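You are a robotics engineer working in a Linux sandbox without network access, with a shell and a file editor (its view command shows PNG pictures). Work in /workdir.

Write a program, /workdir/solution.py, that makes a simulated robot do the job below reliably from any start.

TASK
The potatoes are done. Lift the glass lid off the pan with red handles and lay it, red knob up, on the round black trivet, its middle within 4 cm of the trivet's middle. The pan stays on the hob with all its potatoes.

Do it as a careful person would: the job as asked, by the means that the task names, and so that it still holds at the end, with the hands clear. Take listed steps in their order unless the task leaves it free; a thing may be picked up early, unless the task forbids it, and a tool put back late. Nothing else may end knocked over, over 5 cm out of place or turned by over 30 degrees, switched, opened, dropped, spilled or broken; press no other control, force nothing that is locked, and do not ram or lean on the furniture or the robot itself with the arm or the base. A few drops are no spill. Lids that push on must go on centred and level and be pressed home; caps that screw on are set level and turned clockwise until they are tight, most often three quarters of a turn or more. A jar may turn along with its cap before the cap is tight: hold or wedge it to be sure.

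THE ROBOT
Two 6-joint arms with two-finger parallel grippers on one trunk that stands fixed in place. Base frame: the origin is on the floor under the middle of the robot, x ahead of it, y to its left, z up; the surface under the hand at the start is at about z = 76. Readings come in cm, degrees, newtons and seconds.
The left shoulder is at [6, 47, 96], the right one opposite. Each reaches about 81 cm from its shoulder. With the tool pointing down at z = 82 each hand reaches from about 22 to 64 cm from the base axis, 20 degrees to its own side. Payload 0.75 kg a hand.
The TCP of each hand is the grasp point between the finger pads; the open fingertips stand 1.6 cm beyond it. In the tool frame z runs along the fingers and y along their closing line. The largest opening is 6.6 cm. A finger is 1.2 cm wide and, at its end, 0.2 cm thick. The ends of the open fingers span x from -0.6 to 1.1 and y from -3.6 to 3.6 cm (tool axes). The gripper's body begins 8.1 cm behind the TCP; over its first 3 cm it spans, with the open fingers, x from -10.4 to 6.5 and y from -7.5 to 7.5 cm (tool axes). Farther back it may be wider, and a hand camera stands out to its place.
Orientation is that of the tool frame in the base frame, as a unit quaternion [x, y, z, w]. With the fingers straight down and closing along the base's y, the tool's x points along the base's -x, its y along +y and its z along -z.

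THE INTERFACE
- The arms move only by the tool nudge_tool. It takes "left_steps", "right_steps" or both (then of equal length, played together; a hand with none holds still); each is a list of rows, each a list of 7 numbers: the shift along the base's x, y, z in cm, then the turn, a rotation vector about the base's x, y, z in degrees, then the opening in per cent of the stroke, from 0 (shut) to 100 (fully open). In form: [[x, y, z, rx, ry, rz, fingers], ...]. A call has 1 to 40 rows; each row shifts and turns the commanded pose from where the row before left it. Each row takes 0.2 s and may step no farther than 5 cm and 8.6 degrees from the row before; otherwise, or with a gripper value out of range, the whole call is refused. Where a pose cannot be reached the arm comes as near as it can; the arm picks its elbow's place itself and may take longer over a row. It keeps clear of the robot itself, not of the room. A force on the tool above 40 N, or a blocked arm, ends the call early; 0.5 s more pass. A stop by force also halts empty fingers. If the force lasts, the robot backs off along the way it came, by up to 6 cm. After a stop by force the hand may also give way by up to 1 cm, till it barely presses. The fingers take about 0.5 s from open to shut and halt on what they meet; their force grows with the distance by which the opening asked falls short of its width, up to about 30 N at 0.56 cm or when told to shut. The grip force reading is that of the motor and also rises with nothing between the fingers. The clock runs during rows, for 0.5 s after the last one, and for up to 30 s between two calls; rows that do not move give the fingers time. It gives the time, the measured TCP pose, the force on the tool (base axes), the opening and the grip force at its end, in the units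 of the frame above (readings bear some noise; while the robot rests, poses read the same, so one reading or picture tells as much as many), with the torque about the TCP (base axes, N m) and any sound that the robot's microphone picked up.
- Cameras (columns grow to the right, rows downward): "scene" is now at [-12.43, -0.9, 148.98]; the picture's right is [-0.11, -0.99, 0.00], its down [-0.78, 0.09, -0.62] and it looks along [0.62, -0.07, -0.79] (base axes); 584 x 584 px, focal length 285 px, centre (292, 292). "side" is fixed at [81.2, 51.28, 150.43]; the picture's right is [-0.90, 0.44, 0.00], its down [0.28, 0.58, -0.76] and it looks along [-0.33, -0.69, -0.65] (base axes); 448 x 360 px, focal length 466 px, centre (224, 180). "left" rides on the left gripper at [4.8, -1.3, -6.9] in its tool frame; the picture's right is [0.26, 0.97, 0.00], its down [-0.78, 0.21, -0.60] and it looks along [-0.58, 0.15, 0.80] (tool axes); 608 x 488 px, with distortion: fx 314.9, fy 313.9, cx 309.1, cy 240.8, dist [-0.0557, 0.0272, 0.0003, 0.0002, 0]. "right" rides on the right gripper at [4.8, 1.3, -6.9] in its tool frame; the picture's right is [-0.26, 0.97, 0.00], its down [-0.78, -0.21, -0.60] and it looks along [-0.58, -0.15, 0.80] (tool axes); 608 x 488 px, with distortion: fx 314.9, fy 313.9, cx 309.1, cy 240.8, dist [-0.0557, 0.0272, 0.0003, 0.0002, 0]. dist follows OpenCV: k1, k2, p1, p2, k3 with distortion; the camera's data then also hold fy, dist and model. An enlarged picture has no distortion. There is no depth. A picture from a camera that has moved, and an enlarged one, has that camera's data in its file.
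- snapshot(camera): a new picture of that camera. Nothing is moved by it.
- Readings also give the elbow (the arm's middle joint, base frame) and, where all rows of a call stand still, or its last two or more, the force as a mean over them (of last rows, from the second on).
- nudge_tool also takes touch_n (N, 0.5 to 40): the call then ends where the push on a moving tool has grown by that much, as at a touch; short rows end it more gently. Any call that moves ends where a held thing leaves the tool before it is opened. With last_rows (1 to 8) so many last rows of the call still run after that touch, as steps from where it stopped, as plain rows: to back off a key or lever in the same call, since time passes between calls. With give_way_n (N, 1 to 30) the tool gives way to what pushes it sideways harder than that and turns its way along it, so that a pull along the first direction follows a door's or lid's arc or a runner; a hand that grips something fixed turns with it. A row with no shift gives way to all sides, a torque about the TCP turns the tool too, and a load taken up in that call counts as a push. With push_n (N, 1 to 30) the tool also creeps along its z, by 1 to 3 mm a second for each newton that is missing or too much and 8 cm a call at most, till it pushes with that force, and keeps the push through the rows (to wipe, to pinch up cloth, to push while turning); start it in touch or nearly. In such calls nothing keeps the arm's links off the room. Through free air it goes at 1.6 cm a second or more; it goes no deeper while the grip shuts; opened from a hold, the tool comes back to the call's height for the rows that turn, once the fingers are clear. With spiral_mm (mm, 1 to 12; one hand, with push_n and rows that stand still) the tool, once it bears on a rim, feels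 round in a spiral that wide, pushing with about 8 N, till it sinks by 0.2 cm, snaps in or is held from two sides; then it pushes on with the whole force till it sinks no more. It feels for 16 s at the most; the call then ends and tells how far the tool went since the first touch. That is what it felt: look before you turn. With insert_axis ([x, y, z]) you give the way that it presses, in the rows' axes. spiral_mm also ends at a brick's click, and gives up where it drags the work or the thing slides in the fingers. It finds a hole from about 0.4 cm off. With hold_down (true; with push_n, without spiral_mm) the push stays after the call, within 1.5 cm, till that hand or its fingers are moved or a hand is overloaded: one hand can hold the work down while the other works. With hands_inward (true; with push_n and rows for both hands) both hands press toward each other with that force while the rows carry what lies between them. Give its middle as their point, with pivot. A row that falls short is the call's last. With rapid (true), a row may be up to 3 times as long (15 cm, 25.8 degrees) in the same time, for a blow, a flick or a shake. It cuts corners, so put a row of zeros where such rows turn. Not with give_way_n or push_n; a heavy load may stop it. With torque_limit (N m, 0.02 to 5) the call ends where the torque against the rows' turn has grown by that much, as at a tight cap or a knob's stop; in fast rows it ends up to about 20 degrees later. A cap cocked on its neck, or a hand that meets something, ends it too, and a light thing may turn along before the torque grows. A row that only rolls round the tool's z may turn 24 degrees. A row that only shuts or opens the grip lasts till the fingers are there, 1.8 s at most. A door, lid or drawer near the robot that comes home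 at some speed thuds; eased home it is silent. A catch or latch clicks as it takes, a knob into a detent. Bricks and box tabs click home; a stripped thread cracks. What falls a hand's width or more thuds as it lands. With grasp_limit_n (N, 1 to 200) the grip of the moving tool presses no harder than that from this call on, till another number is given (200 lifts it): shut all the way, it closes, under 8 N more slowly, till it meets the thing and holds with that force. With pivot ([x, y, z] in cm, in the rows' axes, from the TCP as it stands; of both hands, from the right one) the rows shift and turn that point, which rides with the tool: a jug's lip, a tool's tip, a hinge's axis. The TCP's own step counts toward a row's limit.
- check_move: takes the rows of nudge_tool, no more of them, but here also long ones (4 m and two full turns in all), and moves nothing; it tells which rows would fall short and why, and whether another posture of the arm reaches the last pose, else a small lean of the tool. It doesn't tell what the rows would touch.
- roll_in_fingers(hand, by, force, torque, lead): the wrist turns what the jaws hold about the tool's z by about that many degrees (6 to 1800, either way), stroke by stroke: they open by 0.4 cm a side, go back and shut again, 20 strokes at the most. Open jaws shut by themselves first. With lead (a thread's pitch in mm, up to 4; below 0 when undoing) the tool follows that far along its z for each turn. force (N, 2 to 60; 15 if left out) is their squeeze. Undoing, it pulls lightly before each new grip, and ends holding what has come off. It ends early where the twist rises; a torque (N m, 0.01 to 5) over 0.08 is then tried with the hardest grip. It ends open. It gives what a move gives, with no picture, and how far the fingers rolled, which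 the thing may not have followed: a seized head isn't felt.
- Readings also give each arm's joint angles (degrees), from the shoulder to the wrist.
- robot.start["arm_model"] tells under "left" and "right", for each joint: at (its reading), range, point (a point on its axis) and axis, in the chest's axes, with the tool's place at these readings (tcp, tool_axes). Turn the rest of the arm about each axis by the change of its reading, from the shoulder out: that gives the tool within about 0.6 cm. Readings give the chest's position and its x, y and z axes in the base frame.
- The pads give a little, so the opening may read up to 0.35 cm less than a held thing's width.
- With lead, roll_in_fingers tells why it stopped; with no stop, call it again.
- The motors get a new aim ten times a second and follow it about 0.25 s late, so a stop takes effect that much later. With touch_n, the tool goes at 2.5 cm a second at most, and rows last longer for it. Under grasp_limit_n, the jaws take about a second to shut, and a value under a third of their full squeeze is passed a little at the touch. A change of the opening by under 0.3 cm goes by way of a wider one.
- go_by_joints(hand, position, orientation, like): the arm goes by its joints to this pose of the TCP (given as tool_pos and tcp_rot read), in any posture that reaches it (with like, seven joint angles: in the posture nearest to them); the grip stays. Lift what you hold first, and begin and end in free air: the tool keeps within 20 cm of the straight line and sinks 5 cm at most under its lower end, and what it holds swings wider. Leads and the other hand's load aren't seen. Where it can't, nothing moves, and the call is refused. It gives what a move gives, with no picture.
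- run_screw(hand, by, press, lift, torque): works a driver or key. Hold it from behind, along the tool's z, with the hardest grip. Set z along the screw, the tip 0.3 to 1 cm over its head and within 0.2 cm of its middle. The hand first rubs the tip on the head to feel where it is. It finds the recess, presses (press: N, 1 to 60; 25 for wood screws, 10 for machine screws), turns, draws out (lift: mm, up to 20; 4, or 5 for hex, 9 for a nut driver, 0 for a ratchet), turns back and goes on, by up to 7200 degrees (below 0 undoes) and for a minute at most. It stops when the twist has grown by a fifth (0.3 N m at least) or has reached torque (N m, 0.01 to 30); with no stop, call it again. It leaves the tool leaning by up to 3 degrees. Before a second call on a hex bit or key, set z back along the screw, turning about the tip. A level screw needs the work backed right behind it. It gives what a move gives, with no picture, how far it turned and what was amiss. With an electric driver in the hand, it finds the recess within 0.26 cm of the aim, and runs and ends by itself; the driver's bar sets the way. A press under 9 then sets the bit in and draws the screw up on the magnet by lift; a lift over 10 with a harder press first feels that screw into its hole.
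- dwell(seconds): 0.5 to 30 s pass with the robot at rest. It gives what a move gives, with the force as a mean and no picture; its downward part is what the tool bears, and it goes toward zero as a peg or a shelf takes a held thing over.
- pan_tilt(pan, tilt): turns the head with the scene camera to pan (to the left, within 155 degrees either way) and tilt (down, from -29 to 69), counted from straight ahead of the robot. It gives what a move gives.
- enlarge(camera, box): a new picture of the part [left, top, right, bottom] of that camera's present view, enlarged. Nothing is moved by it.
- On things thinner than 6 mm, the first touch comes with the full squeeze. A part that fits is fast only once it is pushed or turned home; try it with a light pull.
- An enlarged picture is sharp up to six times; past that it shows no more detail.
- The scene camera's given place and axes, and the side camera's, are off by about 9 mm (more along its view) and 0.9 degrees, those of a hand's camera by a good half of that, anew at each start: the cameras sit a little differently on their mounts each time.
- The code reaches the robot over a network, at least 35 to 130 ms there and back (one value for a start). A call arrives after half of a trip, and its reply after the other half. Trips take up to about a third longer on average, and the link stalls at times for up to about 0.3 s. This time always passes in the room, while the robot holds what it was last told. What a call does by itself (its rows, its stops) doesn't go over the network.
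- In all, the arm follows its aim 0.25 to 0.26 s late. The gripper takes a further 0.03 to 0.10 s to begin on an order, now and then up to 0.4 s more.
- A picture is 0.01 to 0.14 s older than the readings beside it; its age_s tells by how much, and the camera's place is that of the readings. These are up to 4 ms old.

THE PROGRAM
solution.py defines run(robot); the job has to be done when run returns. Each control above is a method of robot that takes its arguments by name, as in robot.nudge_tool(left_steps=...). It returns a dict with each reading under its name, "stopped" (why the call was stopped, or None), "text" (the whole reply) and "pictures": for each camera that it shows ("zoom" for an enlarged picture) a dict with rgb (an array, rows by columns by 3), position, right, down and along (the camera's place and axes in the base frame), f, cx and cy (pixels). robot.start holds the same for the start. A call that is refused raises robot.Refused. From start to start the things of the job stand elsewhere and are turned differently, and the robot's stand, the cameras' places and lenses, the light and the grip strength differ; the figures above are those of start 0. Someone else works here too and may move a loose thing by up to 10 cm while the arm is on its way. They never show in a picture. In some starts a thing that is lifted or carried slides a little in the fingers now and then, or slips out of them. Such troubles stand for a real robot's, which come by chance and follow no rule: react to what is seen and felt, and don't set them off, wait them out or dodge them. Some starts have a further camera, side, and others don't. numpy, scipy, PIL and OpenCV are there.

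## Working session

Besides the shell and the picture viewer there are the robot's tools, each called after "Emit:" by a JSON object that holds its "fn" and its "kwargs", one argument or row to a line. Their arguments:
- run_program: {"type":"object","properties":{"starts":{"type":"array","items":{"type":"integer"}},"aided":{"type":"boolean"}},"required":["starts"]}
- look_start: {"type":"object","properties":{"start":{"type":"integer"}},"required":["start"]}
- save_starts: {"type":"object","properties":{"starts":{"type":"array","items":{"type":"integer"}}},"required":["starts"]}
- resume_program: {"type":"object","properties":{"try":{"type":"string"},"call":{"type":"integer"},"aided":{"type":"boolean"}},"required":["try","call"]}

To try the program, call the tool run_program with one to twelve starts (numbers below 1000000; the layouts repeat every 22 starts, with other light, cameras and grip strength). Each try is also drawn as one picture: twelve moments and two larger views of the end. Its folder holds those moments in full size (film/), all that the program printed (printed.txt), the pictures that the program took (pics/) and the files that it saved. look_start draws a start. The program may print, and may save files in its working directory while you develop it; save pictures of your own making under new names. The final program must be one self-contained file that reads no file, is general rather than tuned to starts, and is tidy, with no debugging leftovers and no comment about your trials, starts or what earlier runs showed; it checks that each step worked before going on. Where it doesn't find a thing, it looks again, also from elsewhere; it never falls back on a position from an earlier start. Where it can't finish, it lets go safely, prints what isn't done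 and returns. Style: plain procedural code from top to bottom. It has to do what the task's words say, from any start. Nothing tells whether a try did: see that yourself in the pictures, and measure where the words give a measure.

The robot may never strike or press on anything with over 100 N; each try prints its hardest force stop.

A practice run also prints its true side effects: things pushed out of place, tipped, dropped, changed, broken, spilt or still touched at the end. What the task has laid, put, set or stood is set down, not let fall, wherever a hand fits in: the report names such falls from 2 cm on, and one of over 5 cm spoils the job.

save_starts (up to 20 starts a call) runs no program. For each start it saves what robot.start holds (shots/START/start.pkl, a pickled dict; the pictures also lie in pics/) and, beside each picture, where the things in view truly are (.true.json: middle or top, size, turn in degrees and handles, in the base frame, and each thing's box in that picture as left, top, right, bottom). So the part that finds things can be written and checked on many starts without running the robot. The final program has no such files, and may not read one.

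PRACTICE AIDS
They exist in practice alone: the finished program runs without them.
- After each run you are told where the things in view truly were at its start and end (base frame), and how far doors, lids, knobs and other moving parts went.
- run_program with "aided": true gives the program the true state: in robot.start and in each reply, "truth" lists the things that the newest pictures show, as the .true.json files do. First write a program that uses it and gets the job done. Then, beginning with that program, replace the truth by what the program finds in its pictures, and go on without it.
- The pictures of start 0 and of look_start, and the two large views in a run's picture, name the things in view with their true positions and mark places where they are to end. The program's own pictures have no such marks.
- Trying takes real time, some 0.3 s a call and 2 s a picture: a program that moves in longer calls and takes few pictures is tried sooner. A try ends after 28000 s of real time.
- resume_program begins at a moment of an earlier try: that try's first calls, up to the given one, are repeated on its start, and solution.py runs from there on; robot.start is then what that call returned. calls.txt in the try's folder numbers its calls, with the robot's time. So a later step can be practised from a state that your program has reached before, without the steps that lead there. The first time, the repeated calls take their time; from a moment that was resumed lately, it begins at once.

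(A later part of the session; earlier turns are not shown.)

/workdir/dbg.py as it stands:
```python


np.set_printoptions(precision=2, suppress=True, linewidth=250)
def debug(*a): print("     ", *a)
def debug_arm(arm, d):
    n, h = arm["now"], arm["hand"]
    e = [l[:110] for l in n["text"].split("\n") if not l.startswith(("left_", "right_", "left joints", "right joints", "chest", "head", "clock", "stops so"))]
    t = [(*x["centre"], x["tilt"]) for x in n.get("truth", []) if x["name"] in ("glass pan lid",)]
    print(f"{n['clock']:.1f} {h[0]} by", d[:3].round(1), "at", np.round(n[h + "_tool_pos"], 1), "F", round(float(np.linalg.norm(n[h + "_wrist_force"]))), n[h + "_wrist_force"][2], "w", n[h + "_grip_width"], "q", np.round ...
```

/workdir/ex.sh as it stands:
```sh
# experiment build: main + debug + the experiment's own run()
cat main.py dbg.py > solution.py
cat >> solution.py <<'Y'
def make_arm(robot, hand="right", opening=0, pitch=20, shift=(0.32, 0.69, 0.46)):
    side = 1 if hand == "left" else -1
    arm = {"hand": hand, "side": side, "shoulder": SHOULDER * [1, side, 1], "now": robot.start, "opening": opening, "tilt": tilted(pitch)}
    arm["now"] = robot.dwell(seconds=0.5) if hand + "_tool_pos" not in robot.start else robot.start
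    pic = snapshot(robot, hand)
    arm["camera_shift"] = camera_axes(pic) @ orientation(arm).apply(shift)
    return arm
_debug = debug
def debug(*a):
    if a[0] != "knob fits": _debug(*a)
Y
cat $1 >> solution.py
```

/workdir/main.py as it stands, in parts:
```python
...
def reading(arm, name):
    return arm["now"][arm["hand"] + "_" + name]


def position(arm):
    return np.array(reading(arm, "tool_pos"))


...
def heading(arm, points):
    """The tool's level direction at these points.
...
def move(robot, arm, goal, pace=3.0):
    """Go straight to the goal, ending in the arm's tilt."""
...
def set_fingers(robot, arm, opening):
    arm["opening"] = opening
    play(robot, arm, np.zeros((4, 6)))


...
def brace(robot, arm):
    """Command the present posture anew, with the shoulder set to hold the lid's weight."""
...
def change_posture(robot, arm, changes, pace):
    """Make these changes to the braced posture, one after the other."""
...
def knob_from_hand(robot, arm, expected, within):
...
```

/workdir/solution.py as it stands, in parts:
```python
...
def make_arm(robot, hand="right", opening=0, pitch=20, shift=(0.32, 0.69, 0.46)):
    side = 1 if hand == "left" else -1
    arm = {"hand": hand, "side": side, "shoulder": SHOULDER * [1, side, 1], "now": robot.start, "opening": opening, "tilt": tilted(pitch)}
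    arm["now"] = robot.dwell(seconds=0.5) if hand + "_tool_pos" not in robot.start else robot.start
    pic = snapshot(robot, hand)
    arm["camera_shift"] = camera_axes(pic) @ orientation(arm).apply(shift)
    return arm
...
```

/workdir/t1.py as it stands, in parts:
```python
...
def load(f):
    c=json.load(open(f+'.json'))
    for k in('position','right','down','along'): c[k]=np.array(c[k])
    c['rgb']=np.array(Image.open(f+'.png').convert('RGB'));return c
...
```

```bash
cd /workdir; for r in 012_start0 013_start0 015_start0 016_start0 011_start0; do echo == $r; head -c 2500 runs/$r/printed.txt | cut -c1-200; done; for r in runs/006_start* runs/007_start0 runs/010_start*; do echo == $r; cat $r/log.txt $r/printed.txt 2>/dev/null | grep -o " w [0-9.]*" | uniq | tr '\n' ' '; echo; done
```

```text
== 012_start0
4.2 z 106.5 Fr -11 Fz -8 [-14.1 104.2  91.1] [ 0.2 -0.5  1.5 -1.1 -2.2  0. ] (93.0, 0) 
9.0 z 102.2 Fr -15 Fz 1 [20.9 93.7 32.6] [ 0.6  0.1  0.2  1.8 -1.6 -2. ] (93.0, 0) 
12.6 z 99.5 Fr -16 Fz 4 [33.9 77.4 20. ] [ 0.4 -0.1 -0.2  0.2 -1.2 -0.2] (93.0, 0) 
15.0 z 98.4 Fr -19 Fz 3 [39.8 67.8 18.2] [ 0.5  0.  -0.4 -1.9 -1.3  2. ] (93.0, 0) 
17.1 z 97.0 Fr -20 Fz 4 [45.4 60.  17.1] [ 0.4 -0.  -0.4 -2.1 -1.1  2. ] (93.0, 0) 
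19.4 z 96.1 Fr -22 Fz 5 [50.4 52.5 17.2] [ 0.6 -0.2 -0.2 -3.1 -1.2  3.2] (93.0, 0) 
21.5 z 96.1 Fr -20 Fz 5 [50.5 52.3 17.2] [ 0.5 -0.3  0.1 -3.2 -1.3  3.2] (93.0, 0) 
24.5 z 101.0 Fr -10 Fz -12 [50.8 40.  29.3] [ 0.3 -3.7  0.4 -1.1 -1.1  1. ] (98.0, 3) 
27.9 z 103.7 Fr 11 Fz -3 [50.9 36.6 85.8] [-0.  -4.   4.2  0.6 -1.6 -2.5] (100.3, 3) 
29.3 z 103.8 Fr -7 Fz -12 [50.8 36.5 86.7] [-0.  -5.3  3.9  0.4 -1.7 -2.3] (100.4, 5) 
30.9 z 103.8 Fr 11 Fz 1 [50.6 36.9 87.1] [ 0.  -6.6  3.6  0.5 -1.6 -1.5] (100.3, 5) STOP
== 013_start0
4.2 z 106.5 Fr -11 Fz -8 [-14.2 104.3  90.9] [ 0.1 -0.4  1.3 -1.1 -1.9 -0.2] (93.0, 0) 
9.0 z 102.2 Fr -16 Fz 1 [21.  93.6 33. ] [ 0.7 -0.   0.2  1.6 -1.7 -1.6] (93.0, 0) 
12.6 z 99.8 Fr -16 Fz 4 [33.6 77.  20. ] [ 0.4 -0.1 -0.4 -1.8 -1.1  1.7] (93.0, 0) 
15.1 z 98.5 Fr -20 Fz 3 [39.7 66.9 18.7] [ 0.3  0.1 -0.5 -2.  -0.9  1.9] (93.0, 0) 
17.1 z 97.0 Fr -21 Fz 4 [45.4 59.3 18. ] [ 0.4 -0.  -0.5 -2.5 -1.   2.5] (93.0, 0) 
19.5 z 96.1 Fr -25 Fz 3 [50.6 51.2 18.3] [ 0.5 -0.3  0.  -2.  -1.1  1.9] (93.0, 0) 
21.6 z 96.1 Fr -12 Fz 3 [50.8 51.  18.2] [ 0.4 -0.5  0.2 -2.9 -0.8  2.6] (93.0, 0) 
   probe [(('16.4', '0.0'), 16.2), (('31.0', '0.0'), 24.9), (('25.7', '0.0'), 17.4)]
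24.8 z 101.2 Fr -10 Fz -12 [51.  38.6 31.2] [ 0.4 -3.7  0.5 -1.9 -1.3  1.7] (98.2, 3) 
   probe [(('18.3', '0.0'), 17.5), (('34.0', '0.0'), 29.2), (('27.5', '0.0'), 15.8)]
28.4 z 103.7 Fr -21 Fz -11 [51.2 35.4 86.4] [-0.1 -3.8  3.7  0.6 -1.4 -2.8] (100.3, 3) 
   probe [(('18.7', '0.0'), 17.5), (('34.5', '0.0'), 29.2), (('28.5', '0.0'), 15.8)]
30.1 z 103.8 Fr -3 Fz -12 [51.1 35.3 87.2] [-0.  -5.4  3.9  0.3 -1.7 -2.3] (100.4, 5) 
31.7 z 103.9 Fr -1 Fz -11 [51.1 35.2 87.2] [ 0.  -5.4  4.1  0.4 -1.8 -2.4] (100.5, 4) 
33.2 z 104.0 Fr 2 Fz -10 [51.  35.2 87.2] [ 0.  -5.3  4.2  0.3 -1.8 -2.3] (100.5, 4) 
34.9 z 104.0 Fr 4 Fz -9 [51.  35.1 87.3] [ 0.  -5.3  4.2  0.4 -1.8 -2.4] (100.6, 4) 
   probe [(('18.7', '0.0'), 17.4), (('34.5', '0.0'), 29.6), (('28.1', '0.0'), 15.2)]
36.7 z 104.4 Fr 5 Fz -6 [50.8 35.  87.3] [ 0.  -4.8  3.9 -0.  -1.6 -2.2] (86.2, 41) 
38.3 z 104.5 Fr 8 Fz -5 [50.7 35.  87.3] [ 0.  -5.1  4.4 -0.1 -1.9 -2.4] (86.2, 41) 
[ 60.35 -20.21 107.24] [ 61.   -20.08 104.52]
39.7 z 106.1 Fr 10 Fz -6 [49.2 34.9 87.7] [ 0.  -5.   4.4 -0.2 -1.7 -2.3] (86.2, 41) 
41.1 z 107.6 Fr 9 Fz -5 [47.8 34.9 88.3] [ 0.  -5.   4.3 -0.4 -1.6 -2.4] (86.2, 41) 
42.5 z 109.2 Fr 12 Fz -3 [46.2 34.8 88.9] [ 0.  -4.8  4.2 -0.5 -1.5 -2.3] (86.2, 41) 
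45.9 z 108.2 Fr 38 Fz 6 [45.  37.4 36.4] [ 0.5 -3.8  1.9 -2.1 -0.9  1.5] (86.2, 41) 
47.3 z 109.8 Fr 31 Fz 3 [43.4 37.6 37.3] [ 0.4 -3.5  1.4 -1.7 -0.2  1.4] (86.2, 41) 
48.7 z 111.1 Fr 26 Fz 2 [42.  37.6 38.8] [ 0.4 -3.7  1.6 -1.8 -0.5  1.5] (86.2, 41) 
== 015_start0
4.2 z 106.5 Fr -11 Fz -8 [-14.2 104.3  90.9] [ 0.1 -0.4  1.3 -1.1 -1.9 -0.2] (93.0, 0) 
9.0 z 102.2 Fr -16 Fz 1 [21.  93.6 33. ] [ 0.7 -0.   0.2  1.6 -1.7 -1.6] (93.0, 0) 
12.7 z 99.8 Fr -18 Fz 2 [33.4 76.9 20.3] [ 0.5 -0.1 -0.3 -0.9 -1.7  0.9] (93.0, 0) 
15.2 z 98.3 Fr -19 Fz 3 [39.8 67.8 17.7] [ 0.4  0.  -0.4 -1.7 -1.   1.5] (93.0, 0) 
17.2 z 97.1 Fr -21 Fz 4 [45.2 60.3 17.3] [ 0.6 -0.1 -0.4 -2.9 -1.3  2.8] (93.0, 0) 
19.6 z 96.1 Fr -23 Fz 4 [50.3 52.5 17.1] [ 0.5 -0.2 -0.3 -4.2 -1.2  3.9] (93.0, 0) 
21.6 z 96.1 Fr -12 Fz 4 [50.4 52.3 17.1] [ 0.5 -0.3  0.  -2.9 -1.2  2.6] (93.0, 0) 
24.5 z 101.7 Fr -11 Fz -12 [50.7 38.9 30.2] [ 0.4 -3.6  0.3 -1.6 -1.   1.4] (98.6, 3) 
27.9 z 104.3 Fr -11 Fz -7 [50.8 35.4 86.2] [-0.  -3.9  4.1  0.6 -1.7 -2.9] (100.7, 3) 
28.8 z 104.0 Fr 16 Fz -0 [50.8 35.6 86.3] [-2.  -0.2 -0.1] 
29.6 z 104.0 Fr 18 Fz -3 [50.8 35.6 86.3] [-3.  -0.2 -0.1] 
30.4 z 103.8 Fr 18 Fz -8 [50.8 35.9 86.2] [-4.  -0.5  0. ] 
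31.2 z 103.9 Fr 12 Fz -13 [50.7 35.8 86.2] [-4.9 -0.4  0. ] 
32.1 z 103.7 Fr 12 Fz 1 [50.6 36.2 86.1] [-5.8 -0.8  0.1] STOP
33.1 z 103.8 Fr 29 Fz -16 [50.6 35.9 86.3] [-6.8 -0.5 -0.1] 
34.0 z 103.8 Fr 12 Fz 1 [50.6 36.  86.2] [-7.8 -0.6  0. ] STOP
35.1 z 103.5 Fr 7 Fz -1 [50.5 36.1 86.1] [-8.7 -0.7  0.1] STOP
36.2 z 103.7 Fr -5 Fz -2 [50.5 35.8 86.3] [-9.7 -0.4 -0.1] STOP
37.3 z 103.4 Fr 9 Fz 0 [50.5 36.4 86.1] [-10.7  -1.    0.1] STOP
38.4 z 103.7 Fr -15 Fz -5 [50.5 35.7 86.3] [-11.7  -0.3  -0.1] STOP
39.5 z 103.5 Fr 10 Fz 0 [50.4 36.2 86.3] [-12.6  -0.8  -0.1] STOP
40.6 z 103.4 Fr -15 Fz -8 [50.4 36.3 86.2] [-13.6  -0.9   0. ] STOP
41.8 z 103.5 Fr -14 Fz -6 [50.4 36.2 86.2] [-14.6  -0.8   0. ] STOP
42.9 z 103.1 Fr -13 Fz -7 [50.4 37.  86.1] [-15.6  -1.6   0.1] STOP
== 016_start0
sync 23.3 Fr 12 Fz 4 |13| [ 26.5  28.1 -11.8  14.2] [0.7 0. ] (69.8, -9.6, 93.0, 0)  
 26.0 Fr -14 Fz -11 |18| [26.6 28.  -1.1 14.7] [3.3 4.3] (69.6, -9.7, 97.3, 2)  
 30.9 Fr 30 Fz -3 |30| [ 21.6  28.1   0.  115.2] [3.2 3.2] (45.3, -13.5, 99.2, 5)  
 33.8 Fr 16 Fz -5 |16| [ 43.4  28.3  -0.3 115.5] [3.  3.5] (30.0, -1.5, 99.1, 5)  
 35.5 Fr 24 Fz -3 |24| [ 43.4  28.3  -7.3 115.5] [3.  2.5] (29.8, -1.6, 95.5, 5)  
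 36.5 Fr 36 Fz -7 |37| [ 43.4  28.4  -8.7 116.1] [3.9 3.9] (29.6, -1.9, 94.9, 6)  
 37.5 Fr 36 Fz -6 |36| [ 43.4  29.3  -8.4 115.9] [4.  3.6] (29.5, -2.0, 95.4, 5)  
 38.5 Fr 35 Fz -6 |36| [ 43.4  30.3  -8.5 115.8] [4.  3.7] (29.3, -2.2, 95.9, 5)  
 39.5 Fr 33 Fz -6 |34| [ 43.4  31.3  -8.6 115.8] [4.  3.8] (29.0, -2.4, 96.4, 6)  
sync 40.3 Fr -1 Fz -10 |10| [ 43.4  31.4  -8.5 116. ] [2.9 3.7] (29.0, -2.4, 96.4, 5)  
 42.1 Fr 21 Fz -8 |23| [ 43.4  31.4 -17.6 115.8] [2.9 2.8] (28.3, -3.1, 91.7, 5)  
 43.1 Fr 30 Fz -10 |31| [ 43.4  31.5 -18.5 116. ] [3.8 3.7] (28.1, -3.3, 91.3, 6)  
 44.1 Fr 29 Fz -10 |31| [ 43.4  32.5 -18.5 115.9] [3.8 3.7] (27.9, -3.5, 91.8, 5)  
 45.1 Fr 29 Fz -9 |30| [ 43.5  33.5 -18.4 115.8] [3.8 3.6] (27.7, -3.6, 92.3, 5)  
 46.1 Fr 28 Fz -9 |30| [ 43.5  34.6 -18.4 115.9] [3.7 3.6] (27.5, -3.9, 92.8, 5)  
sync 46.9 Fr -2 Fz -10 |10| [ 43.5  34.7 -18.3 115.7] [2.9 3.5] (27.5, -3.9, 92.8, 5)  
 48.7 Fr 21 Fz -7 |22| [ 43.4  34.7 -27.6 115.8] [2.9 2.8] (26.1, -5.2, 88.4, 5)  
 49.7 Fr 25 Fz -12 |27| [ 43.5  35.  -28.2 115.9] [3.6 3.4] (25.9, -5.4, 88.3, 5)  
 50.7 Fr 24 Fz -12 |26| [ 43.5  36.  -28.2 115.8] [3.6 3.4] (25.7, -5.6, 88.7, 5)  
 51.7 Fr 25 Fz -11 |27| [ 43.5  37.  -28.4 115.8] [3.6 3.6] (25.4, -5.9, 89.1, 5)  
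 52.7 Fr 23 Fz -12 |26| [ 43.5  38.1 -28.3 115.9] [3.5 3.5] (25.2, -6.1, 89.6, 5)  
sync 53.6 Fr 5 Fz -10 |11| [ 43.5  38.2 -28.2 115.9] [2.9 3.4] (25.2, -6.1, 89.6, 5)  
 55.4 Fr 22 Fz -8 |23| [ 43.4  38.5 -36.9 115.3] [2.6 2.1] (23.2, -7.6, 85.9, 10)  
 56.4 Fr 22 Fz -10 |24| [ 43.3  39.1 -37.5 115.5] [3.  2.7] (22.8, -7.9, 85.9, 11)  
 57.5 Fr 20 Fz -14 |24| [ 43.4  39.6 -38.  115.7] [3.5 3.2] (22.6, -8.2, 86.0, 11)  
 58.5 Fr 20 Fz -14 |25| [ 43.4  40.8 -37.9 115.8] [3.3 3.1] (22.3, -8.5, 86.4, 11)  
 59.5 Fr 20 Fz -13 |24| [ 43.4  41.9 -37.9 115.7] [3.2 3.1] (22.0, -8.7, 86.9, 10)  
sync 60.2 Fr 13 Fz -12 |18| [ 43.4  41.9 -37.9 115.7] [3.  3.1] (22.0, -8.8, 86.9, 10)  
== 011_start0
4.2 z 106.5 Fr -11 Fz -8 [-14.2 104.3  90.9] [ 0.1 -0.4  1.3 -1.1 -1.9 -0.2] (93.0, 0) 
9.0 z 102.2 Fr -16 Fz 1 [20.9 93.9 33. ] [ 0.6  0.  -0.   1.  -1.7 -1. ] (93.0, 0) 
12.9 z 99.8 Fr -18 Fz 2 [33.6 76.5 20.5] [ 0.5 -0.1 -0.   0.1 -1.5 -0.1] (93.0, 0) 
15.4 z 98.4 Fr -20 Fz 3 [39.7 67.2 18.5] [ 0.5 -0.  -0.3 -1.5 -1.3  1.7] (93.0, 0) 
17.7 z 97.1 Fr -20 Fz 5 [45.5 59.2 17.8] [ 0.4 -0.1 -0.3 -2.4 -1.1  2.5] (93.0, 0) 
20.1 z 96.1 Fr -22 Fz 4 [50.3 52.  18.3] [ 0.6 -0.1 -0.4 -3.3 -1.1  3.1] (93.0, 0) 
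22.3 z 96.1 Fr -8 Fz 4 [50.5 51.5 18.2] [ 0.5 -0.4  0.1 -2.7 -1.1  2.4] (93.0, 0) 
25.3 z 100.8 Fr -34 Fz -7 [51.4 39.9 27.8] [ 0.3 -1.2 -0.4 -2.  -0.7  2.2] (97.7, 1) 
26.7 z 100.5 Fr -11 Fz -10 [51.4 39.8 29.1] [ 0.3 -2.8 -0.2 -1.7 -0.6  1.9] (97.4, 2) 
28.2 z 100.3 Fr 4 Fz -12 [51.4 39.4 30.5] [ 0.3 -4.1  0.  -1.7 -0.6  1.8] (97.3, 3) 
29.6 z 100.2 Fr 20 Fz -15 [51.3 39.1 32. ] [ 0.3 -5.7  0.6 -1.5 -1.   1.7] (97.1, 5) 
31.1 z 99.8 Fr -13 Fz -4 [51.3 39.  33.5] [ 0.3 -7.1  0.5 -1.6 -0.9  1.7] (96.8, 6) STOP
32.5 z 98.4 Fr -1 Fz 0 [52.6 39.1 32.5] [ 0.  -0.   0.4  0.4 -0.7 -0.3] (95.3, 6) 
== runs/006_start0

== runs/006_start1

== runs/006_start2

== runs/006_start3

== runs/006_start4

== runs/006_start5

== runs/006_start6

== runs/006_start7

== runs/007_start0
 w 6.6  w 6.61  w 4.8  w 4.82  w 6.59  w 4.8  w 6.57  w 4.77  w 6.57  w 4.79  w 4.8  w 6.58  w 4.8  w 4.79  w 6.57 
== runs/010_start0
 w 6.6  w 6.61  w 4.78  w 6.61 
== runs/010_start4
 w 6.6  w 6.58  w 4.86  w 4.84  w 6.59 
```

```bash
cd /workdir; cat > e4.py <<'X'
def servo(robot, arm, head, point, n=2):
    for _ in range(n):
        rotation = heading(arm, head) * arm["tilt"]
        move(robot, arm, head - rotation.apply(point), 0.7)
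        knob = knob_from_hand(robot, arm, head, 5)
        if knob: head = knob["head"]
    return head
def run(robot):
    global debug_arm, debug
    arm = make_arm(robot, opening=100, pitch=25)
    head = np.array([70.3, -10.0, 96.0])
    head = servo(robot, arm, head, np.array([-0.6, 0, -1.5]), 2)
    set_fingers(robot, arm, 0)
    knob_from_hand(robot, arm, head, 5)
    brace(robot, arm)
    change_posture(robot, arm, [[0, 0, -10, 0, 0]], 0.6)
    debug_arm = lambda *a: None
    debug = lambda *a: None
    last = None
    for k in range(40):
        if k < 14: arm["now"] = robot.dwell(seconds=1.2)
        else: change_posture(robot, arm, [[0, 0, 0, 14 * (1 if k // 2 % 2 else -1), 0]], 2.0)
        w = reading(arm, "grip_width")
        if last is None or abs(w - last) > 0.04 or k in (13, 39):
            knob = knob_from_hand(robot, arm, position(arm), 5)
            t = [(*x["centre"], x["tilt"]) for x in arm["now"].get("truth", []) if x["name"] in ("glass pan lid",)]
            print(k, arm["now"]["clock"], w, reading(arm, "finger_force"), knob and knob["in_tool"], t)
            last = w
        if w < 1: break
X
sh ex.sh e4.py; python3 - <<'X'
import json,glob,numpy as np
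for s in range(22):
    t=json.load(open(glob.glob(f'/workdir/shots/{s}/pics/*scene.true.json')[0]))
    t=t if isinstance(t,list) else t.get('things',t)
    d={x['name']:x for x in t}
    l=np.array(d['glass pan lid']['centre'][:2]); v=np.array(d['trivet']['centre'][:2])
    sh=np.array([6,47 if l[1]>20 else -47])
    print(s,l,v,'D lid %.1f trivet %.1f'%(np.linalg.norm(l-sh),np.linalg.norm(v-sh)),'left D %.1f'%np.linalg.norm(v-[6,47]))
X
```

```text
0 [69.7 -9.7] [29.5 -0.1] D lid 73.8 trivet 52.5 left D 52.6
1 [69.7 -4.7] [29.5  5.9] D lid 76.5 trivet 57.9 left D 47.3
2 [69.7 -4.7] [ 31.7 -16.7] D lid 76.5 trivet 39.7 left D 68.7
3 [69.7 -9.7] [29.5  6.2] D lid 73.8 trivet 58.2 left D 47.1
4 [74.7 -9.7] [ 32.5 -10.6] D lid 78.2 trivet 45.0 left D 63.4
5 [ 69.7 -14.7] [30.1 -9.5] D lid 71.4 trivet 44.6 left D 61.4
6 [69.7 -4.7] [34.  -6.2] D lid 76.5 trivet 49.5 left D 60.1
7 [69.7 -4.7] [30.7 -2.8] D lid 76.5 trivet 50.6 left D 55.6
8 [69.7 -9.7] [ 34.1 -15.5] D lid 73.8 trivet 42.2 left D 68.5
9 [69.7 -4.7] [31.2 10.8] D lid 76.5 trivet 63.1 left D 44.1
10 [69.7 -9.7] [28.3  1.5] D lid 73.8 trivet 53.4 left D 50.7
11 [69.7 -9.7] [ 30.7 -12.1] D lid 73.8 trivet 42.8 left D 64.1
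12 [ 74.7 -14.7] [ 39.4 -20.6] D lid 75.9 trivet 42.6 left D 75.4
13 [59.7 46. ] [40.5  6.4] D lid 53.7 trivet 53.3 left D 53.3
14 [ 69.7 -14.7] [ 28.2 -29. ] D lid 71.4 trivet 28.6 left D 79.2
15 [69.7 -9.7] [29.4 -6.3] D lid 73.8 trivet 46.9 left D 58.2
16 [69.7 -9.7] [ 29.8 -14.3] D lid 73.8 trivet 40.4 left D 65.8
17 [ 69.7 -14.7] [34.5 -5. ] D lid 71.4 trivet 50.8 left D 59.3
18 [69.7 -9.7] [30.4 -6.2] D lid 73.8 trivet 47.5 left D 58.5
19 [ 69.7 -14.7] [ 28.7 -10.3] D lid 71.4 trivet 43.2 left D 61.6
20 [69.7 -9.7] [ 28.6 -20.7] D lid 73.8 trivet 34.7 left D 71.4
21 [69.7 -9.7] [29.2  1.4] D lid 73.8 trivet 53.7 left D 51.2
```

Emit:
{"fn": "resume_program", "kwargs": {
  "try": "017_start0",
  "call": 16,
  "aided": true
}}

```text
start 0: the program ran to its end; ended at 107 s after 55 calls; force stops 0; side effects: pan lid is still touched; picture: runs/021_start0/film.png
truly, at the start (base frame, cm): glass pan lid middle [69.7, -9.7, 93.0], turned -90.0 degrees; trivet middle [29.5, -0.1, 76.9], turned -97.0 degrees; hob power key middle [51.3, -19.3, 82.2], slid to -0.0 (shut 0.0, open 0.2); more heat key middle [51.4, -11.0, 82.2], slid to -0.0 (shut 0.0, open 0.2); less heat key middle [51.5, 0.0, 82.2], slid to -0.0 (shut 0.0, open 0.2); induction hob middle [65.0, -9.9, 79.1], turned -90.0 degrees; two-handled pan middle [69.7, -9.7, 86.2], turned -107.0 degrees; teaspoon middle [65.5, -39.0, 76.7], turned -6.0 degrees; clear water bottle middle [77.2, -32.2, 88.1], turned -90.0 degrees
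truly, at the end (base frame, cm): glass pan lid middle [62.9, -6.4, 97.3], turned -65.0 degrees; trivet middle [29.5, -0.1, 76.9], turned -97.0 degrees; two-handled pan middle [69.7, -9.7, 86.2], turned -107.0 degrees; induction hob middle [65.0, -9.9, 79.1], turned -90.0 degrees; less heat key middle [51.5, 0.0, 82.2], slid to -0.0 (shut 0.0, open 0.2); more heat key middle [51.4, -11.0, 82.2], slid to -0.0 (shut 0.0, open 0.2); hob power key middle [51.3, -19.3, 82.2], slid to -0.0 (shut 0.0, open 0.2); clear water bottle middle [77.2, -32.2, 88.1], turned -90.0 degrees; serving plate middle [60.0, 52.3, 77.2], turned -90.0 degrees; teaspoon middle [65.5, -39.0, 76.7], turned -6.0 degrees
truly, parts that move: hob power key slides from 0 (shut) to 2 (open) mm: -0 at the start, -0 to -0 on the way, -0 at the end; more heat key slides from 0 (shut) to 2 (open) mm: -0 at the start, -0 to -0 on the way, -0 at the end; less heat key slides from 0 (shut) to 2 (open) mm: -0 at the start, -0 to -0 on the way, -0 at the end
26.6 r by [ 2.2  2.  -2.2] at [71.2 -9.3 94.7] F 27 2.7 w 6.61 q [ 27  55  44  37  20 -41] (69.7, -9.7, 93.0, 0)  
      in tool [-0.75  0.09 -1.77] [-0.86 -0.04 -0.5 ]
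28.3 r by [-0.2 -0.   0.3] at [71.2 -9.3 94.5] F 13 1.1 w 6.61 q [ 27  55  45  37  20 -41] (69.7, -9.7, 93.0, 0)  
      in tool [-1.29 -0.03 -1.86] [-0.84 -0.01 -0.55]
30.8 r by [0. 0. 0.] at [71.1 -9.1 94.5] F 14 1.1 w 4.43 q [ 27  55  45  38  20 -42] (69.7, -9.6, 93.0, 0)  
      in tool [-0.74  0.04 -1.98] [-0.86 -0.02 -0.5 ]
32.5 r by [0. 0. 0.] at [71.  -9.1 94.5] F 20 -3.8 w 4.43 q [ 27  55  45  39  20 -43] (69.6, -9.6, 93.0, 0)  
35.5 r by [0.2 0.1 5.3] at [71.3 -9.  99.1] F 26 -9.2 w 4.43 q [ 27  55  36  27  29 -30] (70.0, -9.5, 97.6, 1)  
      posture [26.94 23.87 24.63 13.85] off [ 0.1  -0.02 -0.71 -0.54]
0 37.3 4.43 29.8 [-0.81  0.03 -1.98] [(70.0, -9.5, 97.7, 1)]
13 60.9 4.43 29.7 [-1.27 -0.06 -1.87] [(70.0, -9.5, 97.9, 1)]
15 65.4 4.12 29.7 [-0.3  -0.08 -2.3 ] [(63.2, -5.5, 96.9, 3)]
19 72.5 4.01 26.0 [-0.16 -0.06 -2.65] [(63.2, -5.8, 97.1, 3)]
29 89.5 3.74 28.8 [-0.16  0.13 -3.15] [(68.6, -10.4, 97.5, 3)]
39 106.8 3.74 29.0 [-0.12  0.11 -3.18] [(62.9, -6.4, 97.3, 3)]
```

```bash
cd /workdir; ls runs/021_start0/pics | grep png | tr '\n' ' '; python3 -c "
import cv2, numpy as np, glob
fs=sorted(glob.glob('runs/021_start0/pics/*right.png'))[-9:]
print(fs)
ims=[cv2.resize(cv2.imread(f),(456,366)) for f in fs]
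m=np.vstack([np.hstack(ims[i:i+3]) for i in (0,3,6)])
m=(255*(m/255.)**0.6).astype(np.uint8)
cv2.imwrite('m.png',m)"
```

```text
020_right.png 021_right.png 024_right.png 026_right.png 028_right.png 033_right.png 052_right.png 055_right.png 061_right.png 075_right.png 089_right.png ['runs/021_start0/pics/024_right.png', 'runs/021_start0/pics/026_right.png', 'runs/021_start0/pics/028_right.png', 'runs/021_start0/pics/033_right.png', 'runs/021_start0/pics/052_right.png', 'runs/021_start0/pics/055_right.png', 'runs/021_start0/pics/061_right.png', 'runs/021_start0/pics/075_right.png', 'runs/021_start0/pics/089_right.png']
```

View /workdir/m.png

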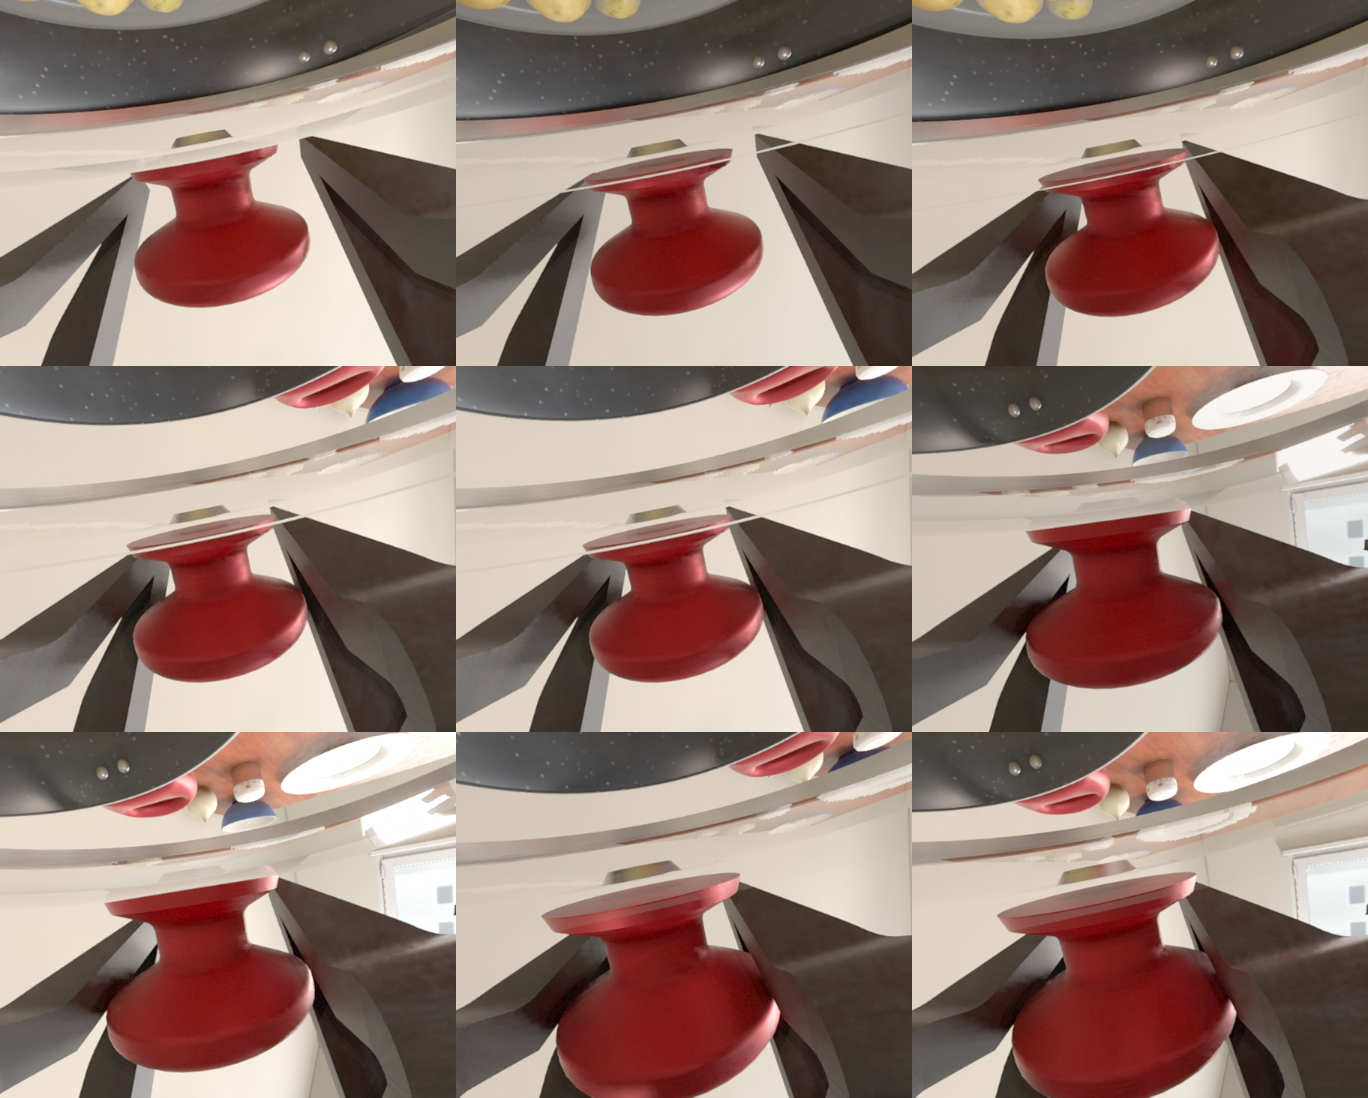

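```bash
cd /workdir; sed -n 18,30p runs/017_start4/calls.txt; cat > e5.py <<'X'
def show(arm, tag):
    q = reading(arm, "joint angles"); F = np.array(reading(arm, "wrist_force"))
    b = np.radians(q[0]); t = [(*x["centre"], x["tilt"]) for x in arm["now"].get("truth", []) if x["name"] in ("glass pan lid",)]
    print(tag, f"{arm['now']['clock']:.1f} u {78.69 - q[1]:.1f} b {q[3] - 11.3:.1f} cmd", arm["posture"][[1, 2, 4]], f"Fr {F[0] * np.cos(b) + F[1] * np.sin(b):.0f} Fz {F[2]:.0f} |{np.linalg.norm(F):.0f}|", *t, "STOP" if arm["now"]["stopped"] else "")
def run(robot):
    global debug_arm, debug
    arm = make_arm(robot, pitch=20)
    debug_arm = lambda *a: None
    debug = lambda *a: None
    brace(robot, arm); show(arm, "brace")
    def go(d, pace=1.3):
        ok = change_posture(robot, arm, [d], pace); show(arm, str(d))
        if not ok: brace(robot, arm); show(arm, "brace")
        return ok
    go([14, 0, 0, 0, 0], 2.0)
    go([0, 0, 18, 0, 0])
    go([0, 0, -2, 0, 0])
    for k in range(4): go([0, 0, -0.5, 0, 0.7])
    for k in range(5): go([0, 2, -0.7, 0, 0])
X
sh ex.sh e5.py
```

```text
18 30.5 s nudge_tool
19 30.6 s snapshot
20 32.4 s nudge_tool
21 32.5 s snapshot
22 33.8 s go_by_joints
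23 37.2 s nudge_tool
24 37.2 s snapshot
25 44.9 s nudge_tool
26 44.9 s snapshot
27 48.1 s nudge_tool
28 49.5 s nudge_tool
29 51.0 s nudge_tool
30 59.6 s nudge_tool
```

Emit:
{"fn": "resume_program", "kwargs": {
  "try": "017_start4",
  "call": 26,
  "aided": true
}}

```text
start 4: the program ran to its end; ended at 67 s after 16 calls; force stops 2, the hardest at 40 N; side effects: pan lid is still touched; picture: runs/022_start4/film.png
truly, at the start (base frame, cm): glass pan lid middle [74.7, -9.7, 93.0], turned -90.0 degrees; trivet middle [32.5, -10.6, 76.9], turned -3.0 degrees; less heat key middle [56.5, 0.0, 82.2], slid to -0.0 (shut 0.0, open 0.2); hob power key middle [56.3, -19.3, 82.2], slid to -0.0 (shut 0.0, open 0.2); skimmer middle [56.5, -56.0, 76.9], turned 88.0 degrees; more heat key middle [56.4, -11.0, 82.2], slid to -0.0 (shut 0.0, open 0.2); teaspoon middle [70.5, -39.0, 76.7], turned -6.0 degrees; right table drawer middle [44.9, -60.0, 66.1], slid to 0.0 (shut 0.0, open 32.0); sauce bowl middle [76.0, -52.5, 79.4], turned -90.0 degrees; clear water bottle middle [82.2, -32.2, 88.1], turned -90.0 degrees; induction hob middle [70.0, -9.9, 79.1], turned -90.0 degrees; two-handled pan middle [74.8, -9.7, 86.2], turned -107.0 degrees
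truly, at the end (base frame, cm): glass pan lid middle [33.1, -2.9, 103.4], turned 29.0 degrees; trivet middle [32.5, -10.6, 76.9], turned -3.0 degrees; less heat key middle [56.5, 0.0, 82.2], slid to -0.0 (shut 0.0, open 0.2); more heat key middle [56.4, -11.0, 82.2], slid to -0.0 (shut 0.0, open 0.2); hob power key middle [56.3, -19.3, 82.2], slid to -0.0 (shut 0.0, open 0.2); serving plate middle [65.0, 59.1, 77.2], turned -90.0 degrees
truly, parts that move: less heat key slides from 0 (shut) to 2 (open) mm: -0 at the start, -0 to -0 on the way, -0 at the end; hob power key slides from 0 (shut) to 2 (open) mm: -0 at the start, -0 to -0 on the way, -0 at the end; more heat key slides from 0 (shut) to 2 (open) mm: -0 at the start, -0 to -0 on the way, -0 at the end; right table drawer slides from 0 (shut) to 320 (open) mm: 0 at the start, 0 to 0 on the way, 0 at the end
brace 45.8 u 14.7 b 5.1 cmd [14.77  5.3   2.5 ] Fr 7 Fz -5 |8| (44.3, -9.9, 99.3, 3) 
[14, 0, 0, 0, 0] 48.1 u 14.5 b 4.5 cmd [14.77  5.3   2.5 ] Fr -8 Fz -6 |10| (34.3, -1.8, 99.4, 3) 
[0, 0, 18, 0, 0] 52.7 u 13.1 b 21.1 cmd [14.77 23.3   2.5 ] Fr -5 Fz -3 |6| (34.5, -1.4, 89.7, 4) STOP
brace 53.5 u 13.1 b 21.4 cmd [13.37 21.31  2.5 ] Fr 25 Fz -6 |26| (34.5, -1.4, 89.5, 4) 
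[0, 0, -2, 0, 0] 54.8 u 13.2 b 20.0 cmd [13.37 19.31  2.5 ] Fr -19 Fz -7 |20| (34.6, -1.4, 90.3, 4) 
[0, 0, -0.5, 0, 0.7] 55.8 u 13.3 b 18.7 cmd [13.37 18.81  3.2 ] Fr 28 Fz -8 |29| (34.6, -1.5, 90.9, 4) 
[0, 0, -0.5, 0, 0.7] 57.2 u 13.3 b 18.8 cmd [13.37 18.31  3.9 ] Fr -8 Fz -2 |8| (34.6, -1.5, 90.9, 4) STOP
brace 58.0 u 13.3 b 19.3 cmd [13.59 19.04  2.5 ] Fr -8 Fz -7 |10| (34.5, -1.5, 90.8, 4) 
[0, 0, -0.5, 0, 0.7] 59.1 u 13.4 b 19.1 cmd [13.59 18.54  3.2 ] Fr -9 Fz -11 |15| (34.5, -1.6, 90.9, 4) 
[0, 0, -0.5, 0, 0.7] 60.0 u 13.6 b 19.3 cmd [13.59 18.04  3.9 ] Fr 4 Fz -13 |14| (34.5, -1.6, 91.0, 4) 
[0, 2, -0.7, 0, 0] 61.4 u 15.5 b 18.4 cmd [15.59 17.34  3.9 ] Fr 2 Fz -13 |13| (34.4, -1.6, 93.4, 4) 
[0, 2, -0.7, 0, 0] 62.8 u 17.0 b 16.7 cmd [17.59 16.64  3.9 ] Fr 10 Fz -13 |17| (34.3, -1.8, 95.9, 4) 
[0, 2, -0.7, 0, 0] 64.2 u 19.8 b 17.0 cmd [19.59 15.94  3.9 ] Fr 27 Fz -8 |28| (33.9, -2.1, 98.5, 3) 
[0, 2, -0.7, 0, 0] 65.5 u 21.7 b 16.4 cmd [21.59 15.24  3.9 ] Fr 6 Fz -12 |14| (33.6, -2.5, 100.8, 4) 
[0, 2, -0.7, 0, 0] 66.9 u 24.2 b 15.9 cmd [23.59 14.54  3.9 ] Fr 37 Fz -3 |37| (33.1, -2.9, 103.4, 3)
```

```bash
cd /workdir; ls shots/*/pics/*side.png | tr '\n' ' '; python3 - <<'X'
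import cv2, numpy as np, glob, json
a=cv2.imread(glob.glob('shots/13/pics/*scene.png')[0]); a=cv2.resize(a[130:400,20:470],None,fx=1.6,fy=1.6,interpolation=cv2.INTER_CUBIC)
f=[p for s in (10,14,20,19,0) for p in glob.glob(f'shots/{s}/pics/*side.png')][0]; print(f)
b=cv2.imread(f); b=cv2.resize(b,(int(448*a.shape[0]/360),a.shape[0]),interpolation=cv2.INTER_CUBIC)
cv2.imwrite('m.png',np.hstack([a,b]))
for p in glob.glob('shots/13/pics/*.true.json')[:4]:
    t=json.load(open(p)); t=t if isinstance(t,list) else t['things']
    print([(x['name'],x.get('centre'),x.get('size')) for x in t if 'potato' not in x['name'] and 'key' not in x['name']])
X
```

```text
shots/0/pics/000_side.png shots/1/pics/000_side.png shots/10/pics/000_side.png shots/11/pics/000_side.png shots/12/pics/000_side.png shots/13/pics/000_side.png shots/14/pics/000_side.png shots/15/pics/000_side.png shots/16/pics/000_side.png shots/17/pics/000_side.png shots/18/pics/000_side.png shots/19/pics/000_side.png shots/2/pics/000_side.png shots/20/pics/000_side.png shots/21/pics/000_side.png shots/22/pics/000_side.png shots/23/pics/000_side.png shots/24/pics/000_side.png shots/25/pics/000_side.png shots/26/pics/000_side.png shots/27/pics/000_side.png shots/28/pics/000_side.png shots/29/pics/000_side.png shots/3/pics/000_side.png shots/30/pics/000_side.png shots/31/pics/000_side.png shots/32/pics/000_side.png shots/33/pics/000_side.png shots/34/pics/000_side.png shots/35/pics/000_side.png shots/36/pics/000_side.png shots/37/pics/000_side.png shots/38/pics/000_side.png shots/39/pics/000_side.png shots/4/pics/000_side.png shots/5/pics/000_side.png shots/6/pics/000_side.png shots/7/pics/000_side.png shots/8/pics/000_side.png shots/9/pics/000_side.png shots/10/pics/000_side.png
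[('glass pan lid', [59.7, 46.0, 93.0], [25.1, 25.1, 7.2]), ('trivet', [40.5, 6.4, 76.9], [18.0, 18.0, 1.8]), ('dial', [31.0, 85.2, 80.8], None), ('kitchen timer', [31.0, 85.2, 77.7], [6.2, 6.2, 3.4]), ('onion', [39.0, 95.3, 79.9], [7.4, 7.4, 7.8]), ('serving plate', [9.0, 82.9, 77.2], [27.0, 26.6, 2.5]), ('garlic bulb', [46.8, 92.5, 78.6], [5.6, 5.6, 5.1]), ('two-handled pan', [59.7, 46.0, 86.2], [40.7, 24.7, 8.0])]
[('glass pan lid', [59.7, 46.0, 93.0], [25.1, 25.1, 7.2]), ('trivet', [40.5, 6.4, 76.9], [18.0, 18.0, 1.8]), ('dial', [31.0, 85.2, 80.8], None), ('kitchen timer', [31.0, 85.2, 77.7], [6.2, 6.2, 3.4]), ('onion', [39.0, 95.3, 79.9], [7.4, 7.4, 7.8]), ('serving plate', [9.0, 82.9, 77.2], [27.0, 26.6, 2.5]), ('garlic bulb', [46.8, 92.5, 78.6], [5.6, 5.6, 5.1]), ('two-handled pan', [59.7, 46.0, 86.2], [40.7, 24.7, 8.0])]
[('glass pan lid', [59.7, 46.0, 93.0], [25.1, 25.1, 7.2]), ('trivet', [40.5, 6.4, 76.9], [18.0, 18.0, 1.8]), ('dial', [31.0, 85.2, 80.8], None), ('kitchen timer', [31.0, 85.2, 77.7], [6.2, 6.2, 3.4]), ('onion', [39.0, 95.3, 79.9], [7.4, 7.4, 7.8]), ('serving plate', [9.0, 82.9, 77.2], [27.0, 26.6, 2.5]), ('garlic bulb', [46.8, 92.5, 78.6], [5.6, 5.6, 5.1]), ('two-handled pan', [59.7, 46.0, 86.2], [40.7, 24.7, 8.0])]
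[('glass pan lid', [59.7, 46.0, 93.0], [25.1, 25.1, 7.2]), ('trivet', [40.5, 6.4, 76.9], [18.0, 18.0, 1.8]), ('dial', [31.0, 85.2, 80.8], None), ('kitchen timer', [31.0, 85.2, 77.7], [6.2, 6.2, 3.4]), ('onion', [39.0, 95.3, 79.9], [7.4, 7.4, 7.8]), ('serving plate', [9.0, 82.9, 77.2], [27.0, 26.6, 2.5]), ('garlic bulb', [46.8, 92.5, 78.6], [5.6, 5.6, 5.1]), ('two-handled pan', [59.7, 46.0, 86.2], [40.7, 24.7, 8.0])]
```

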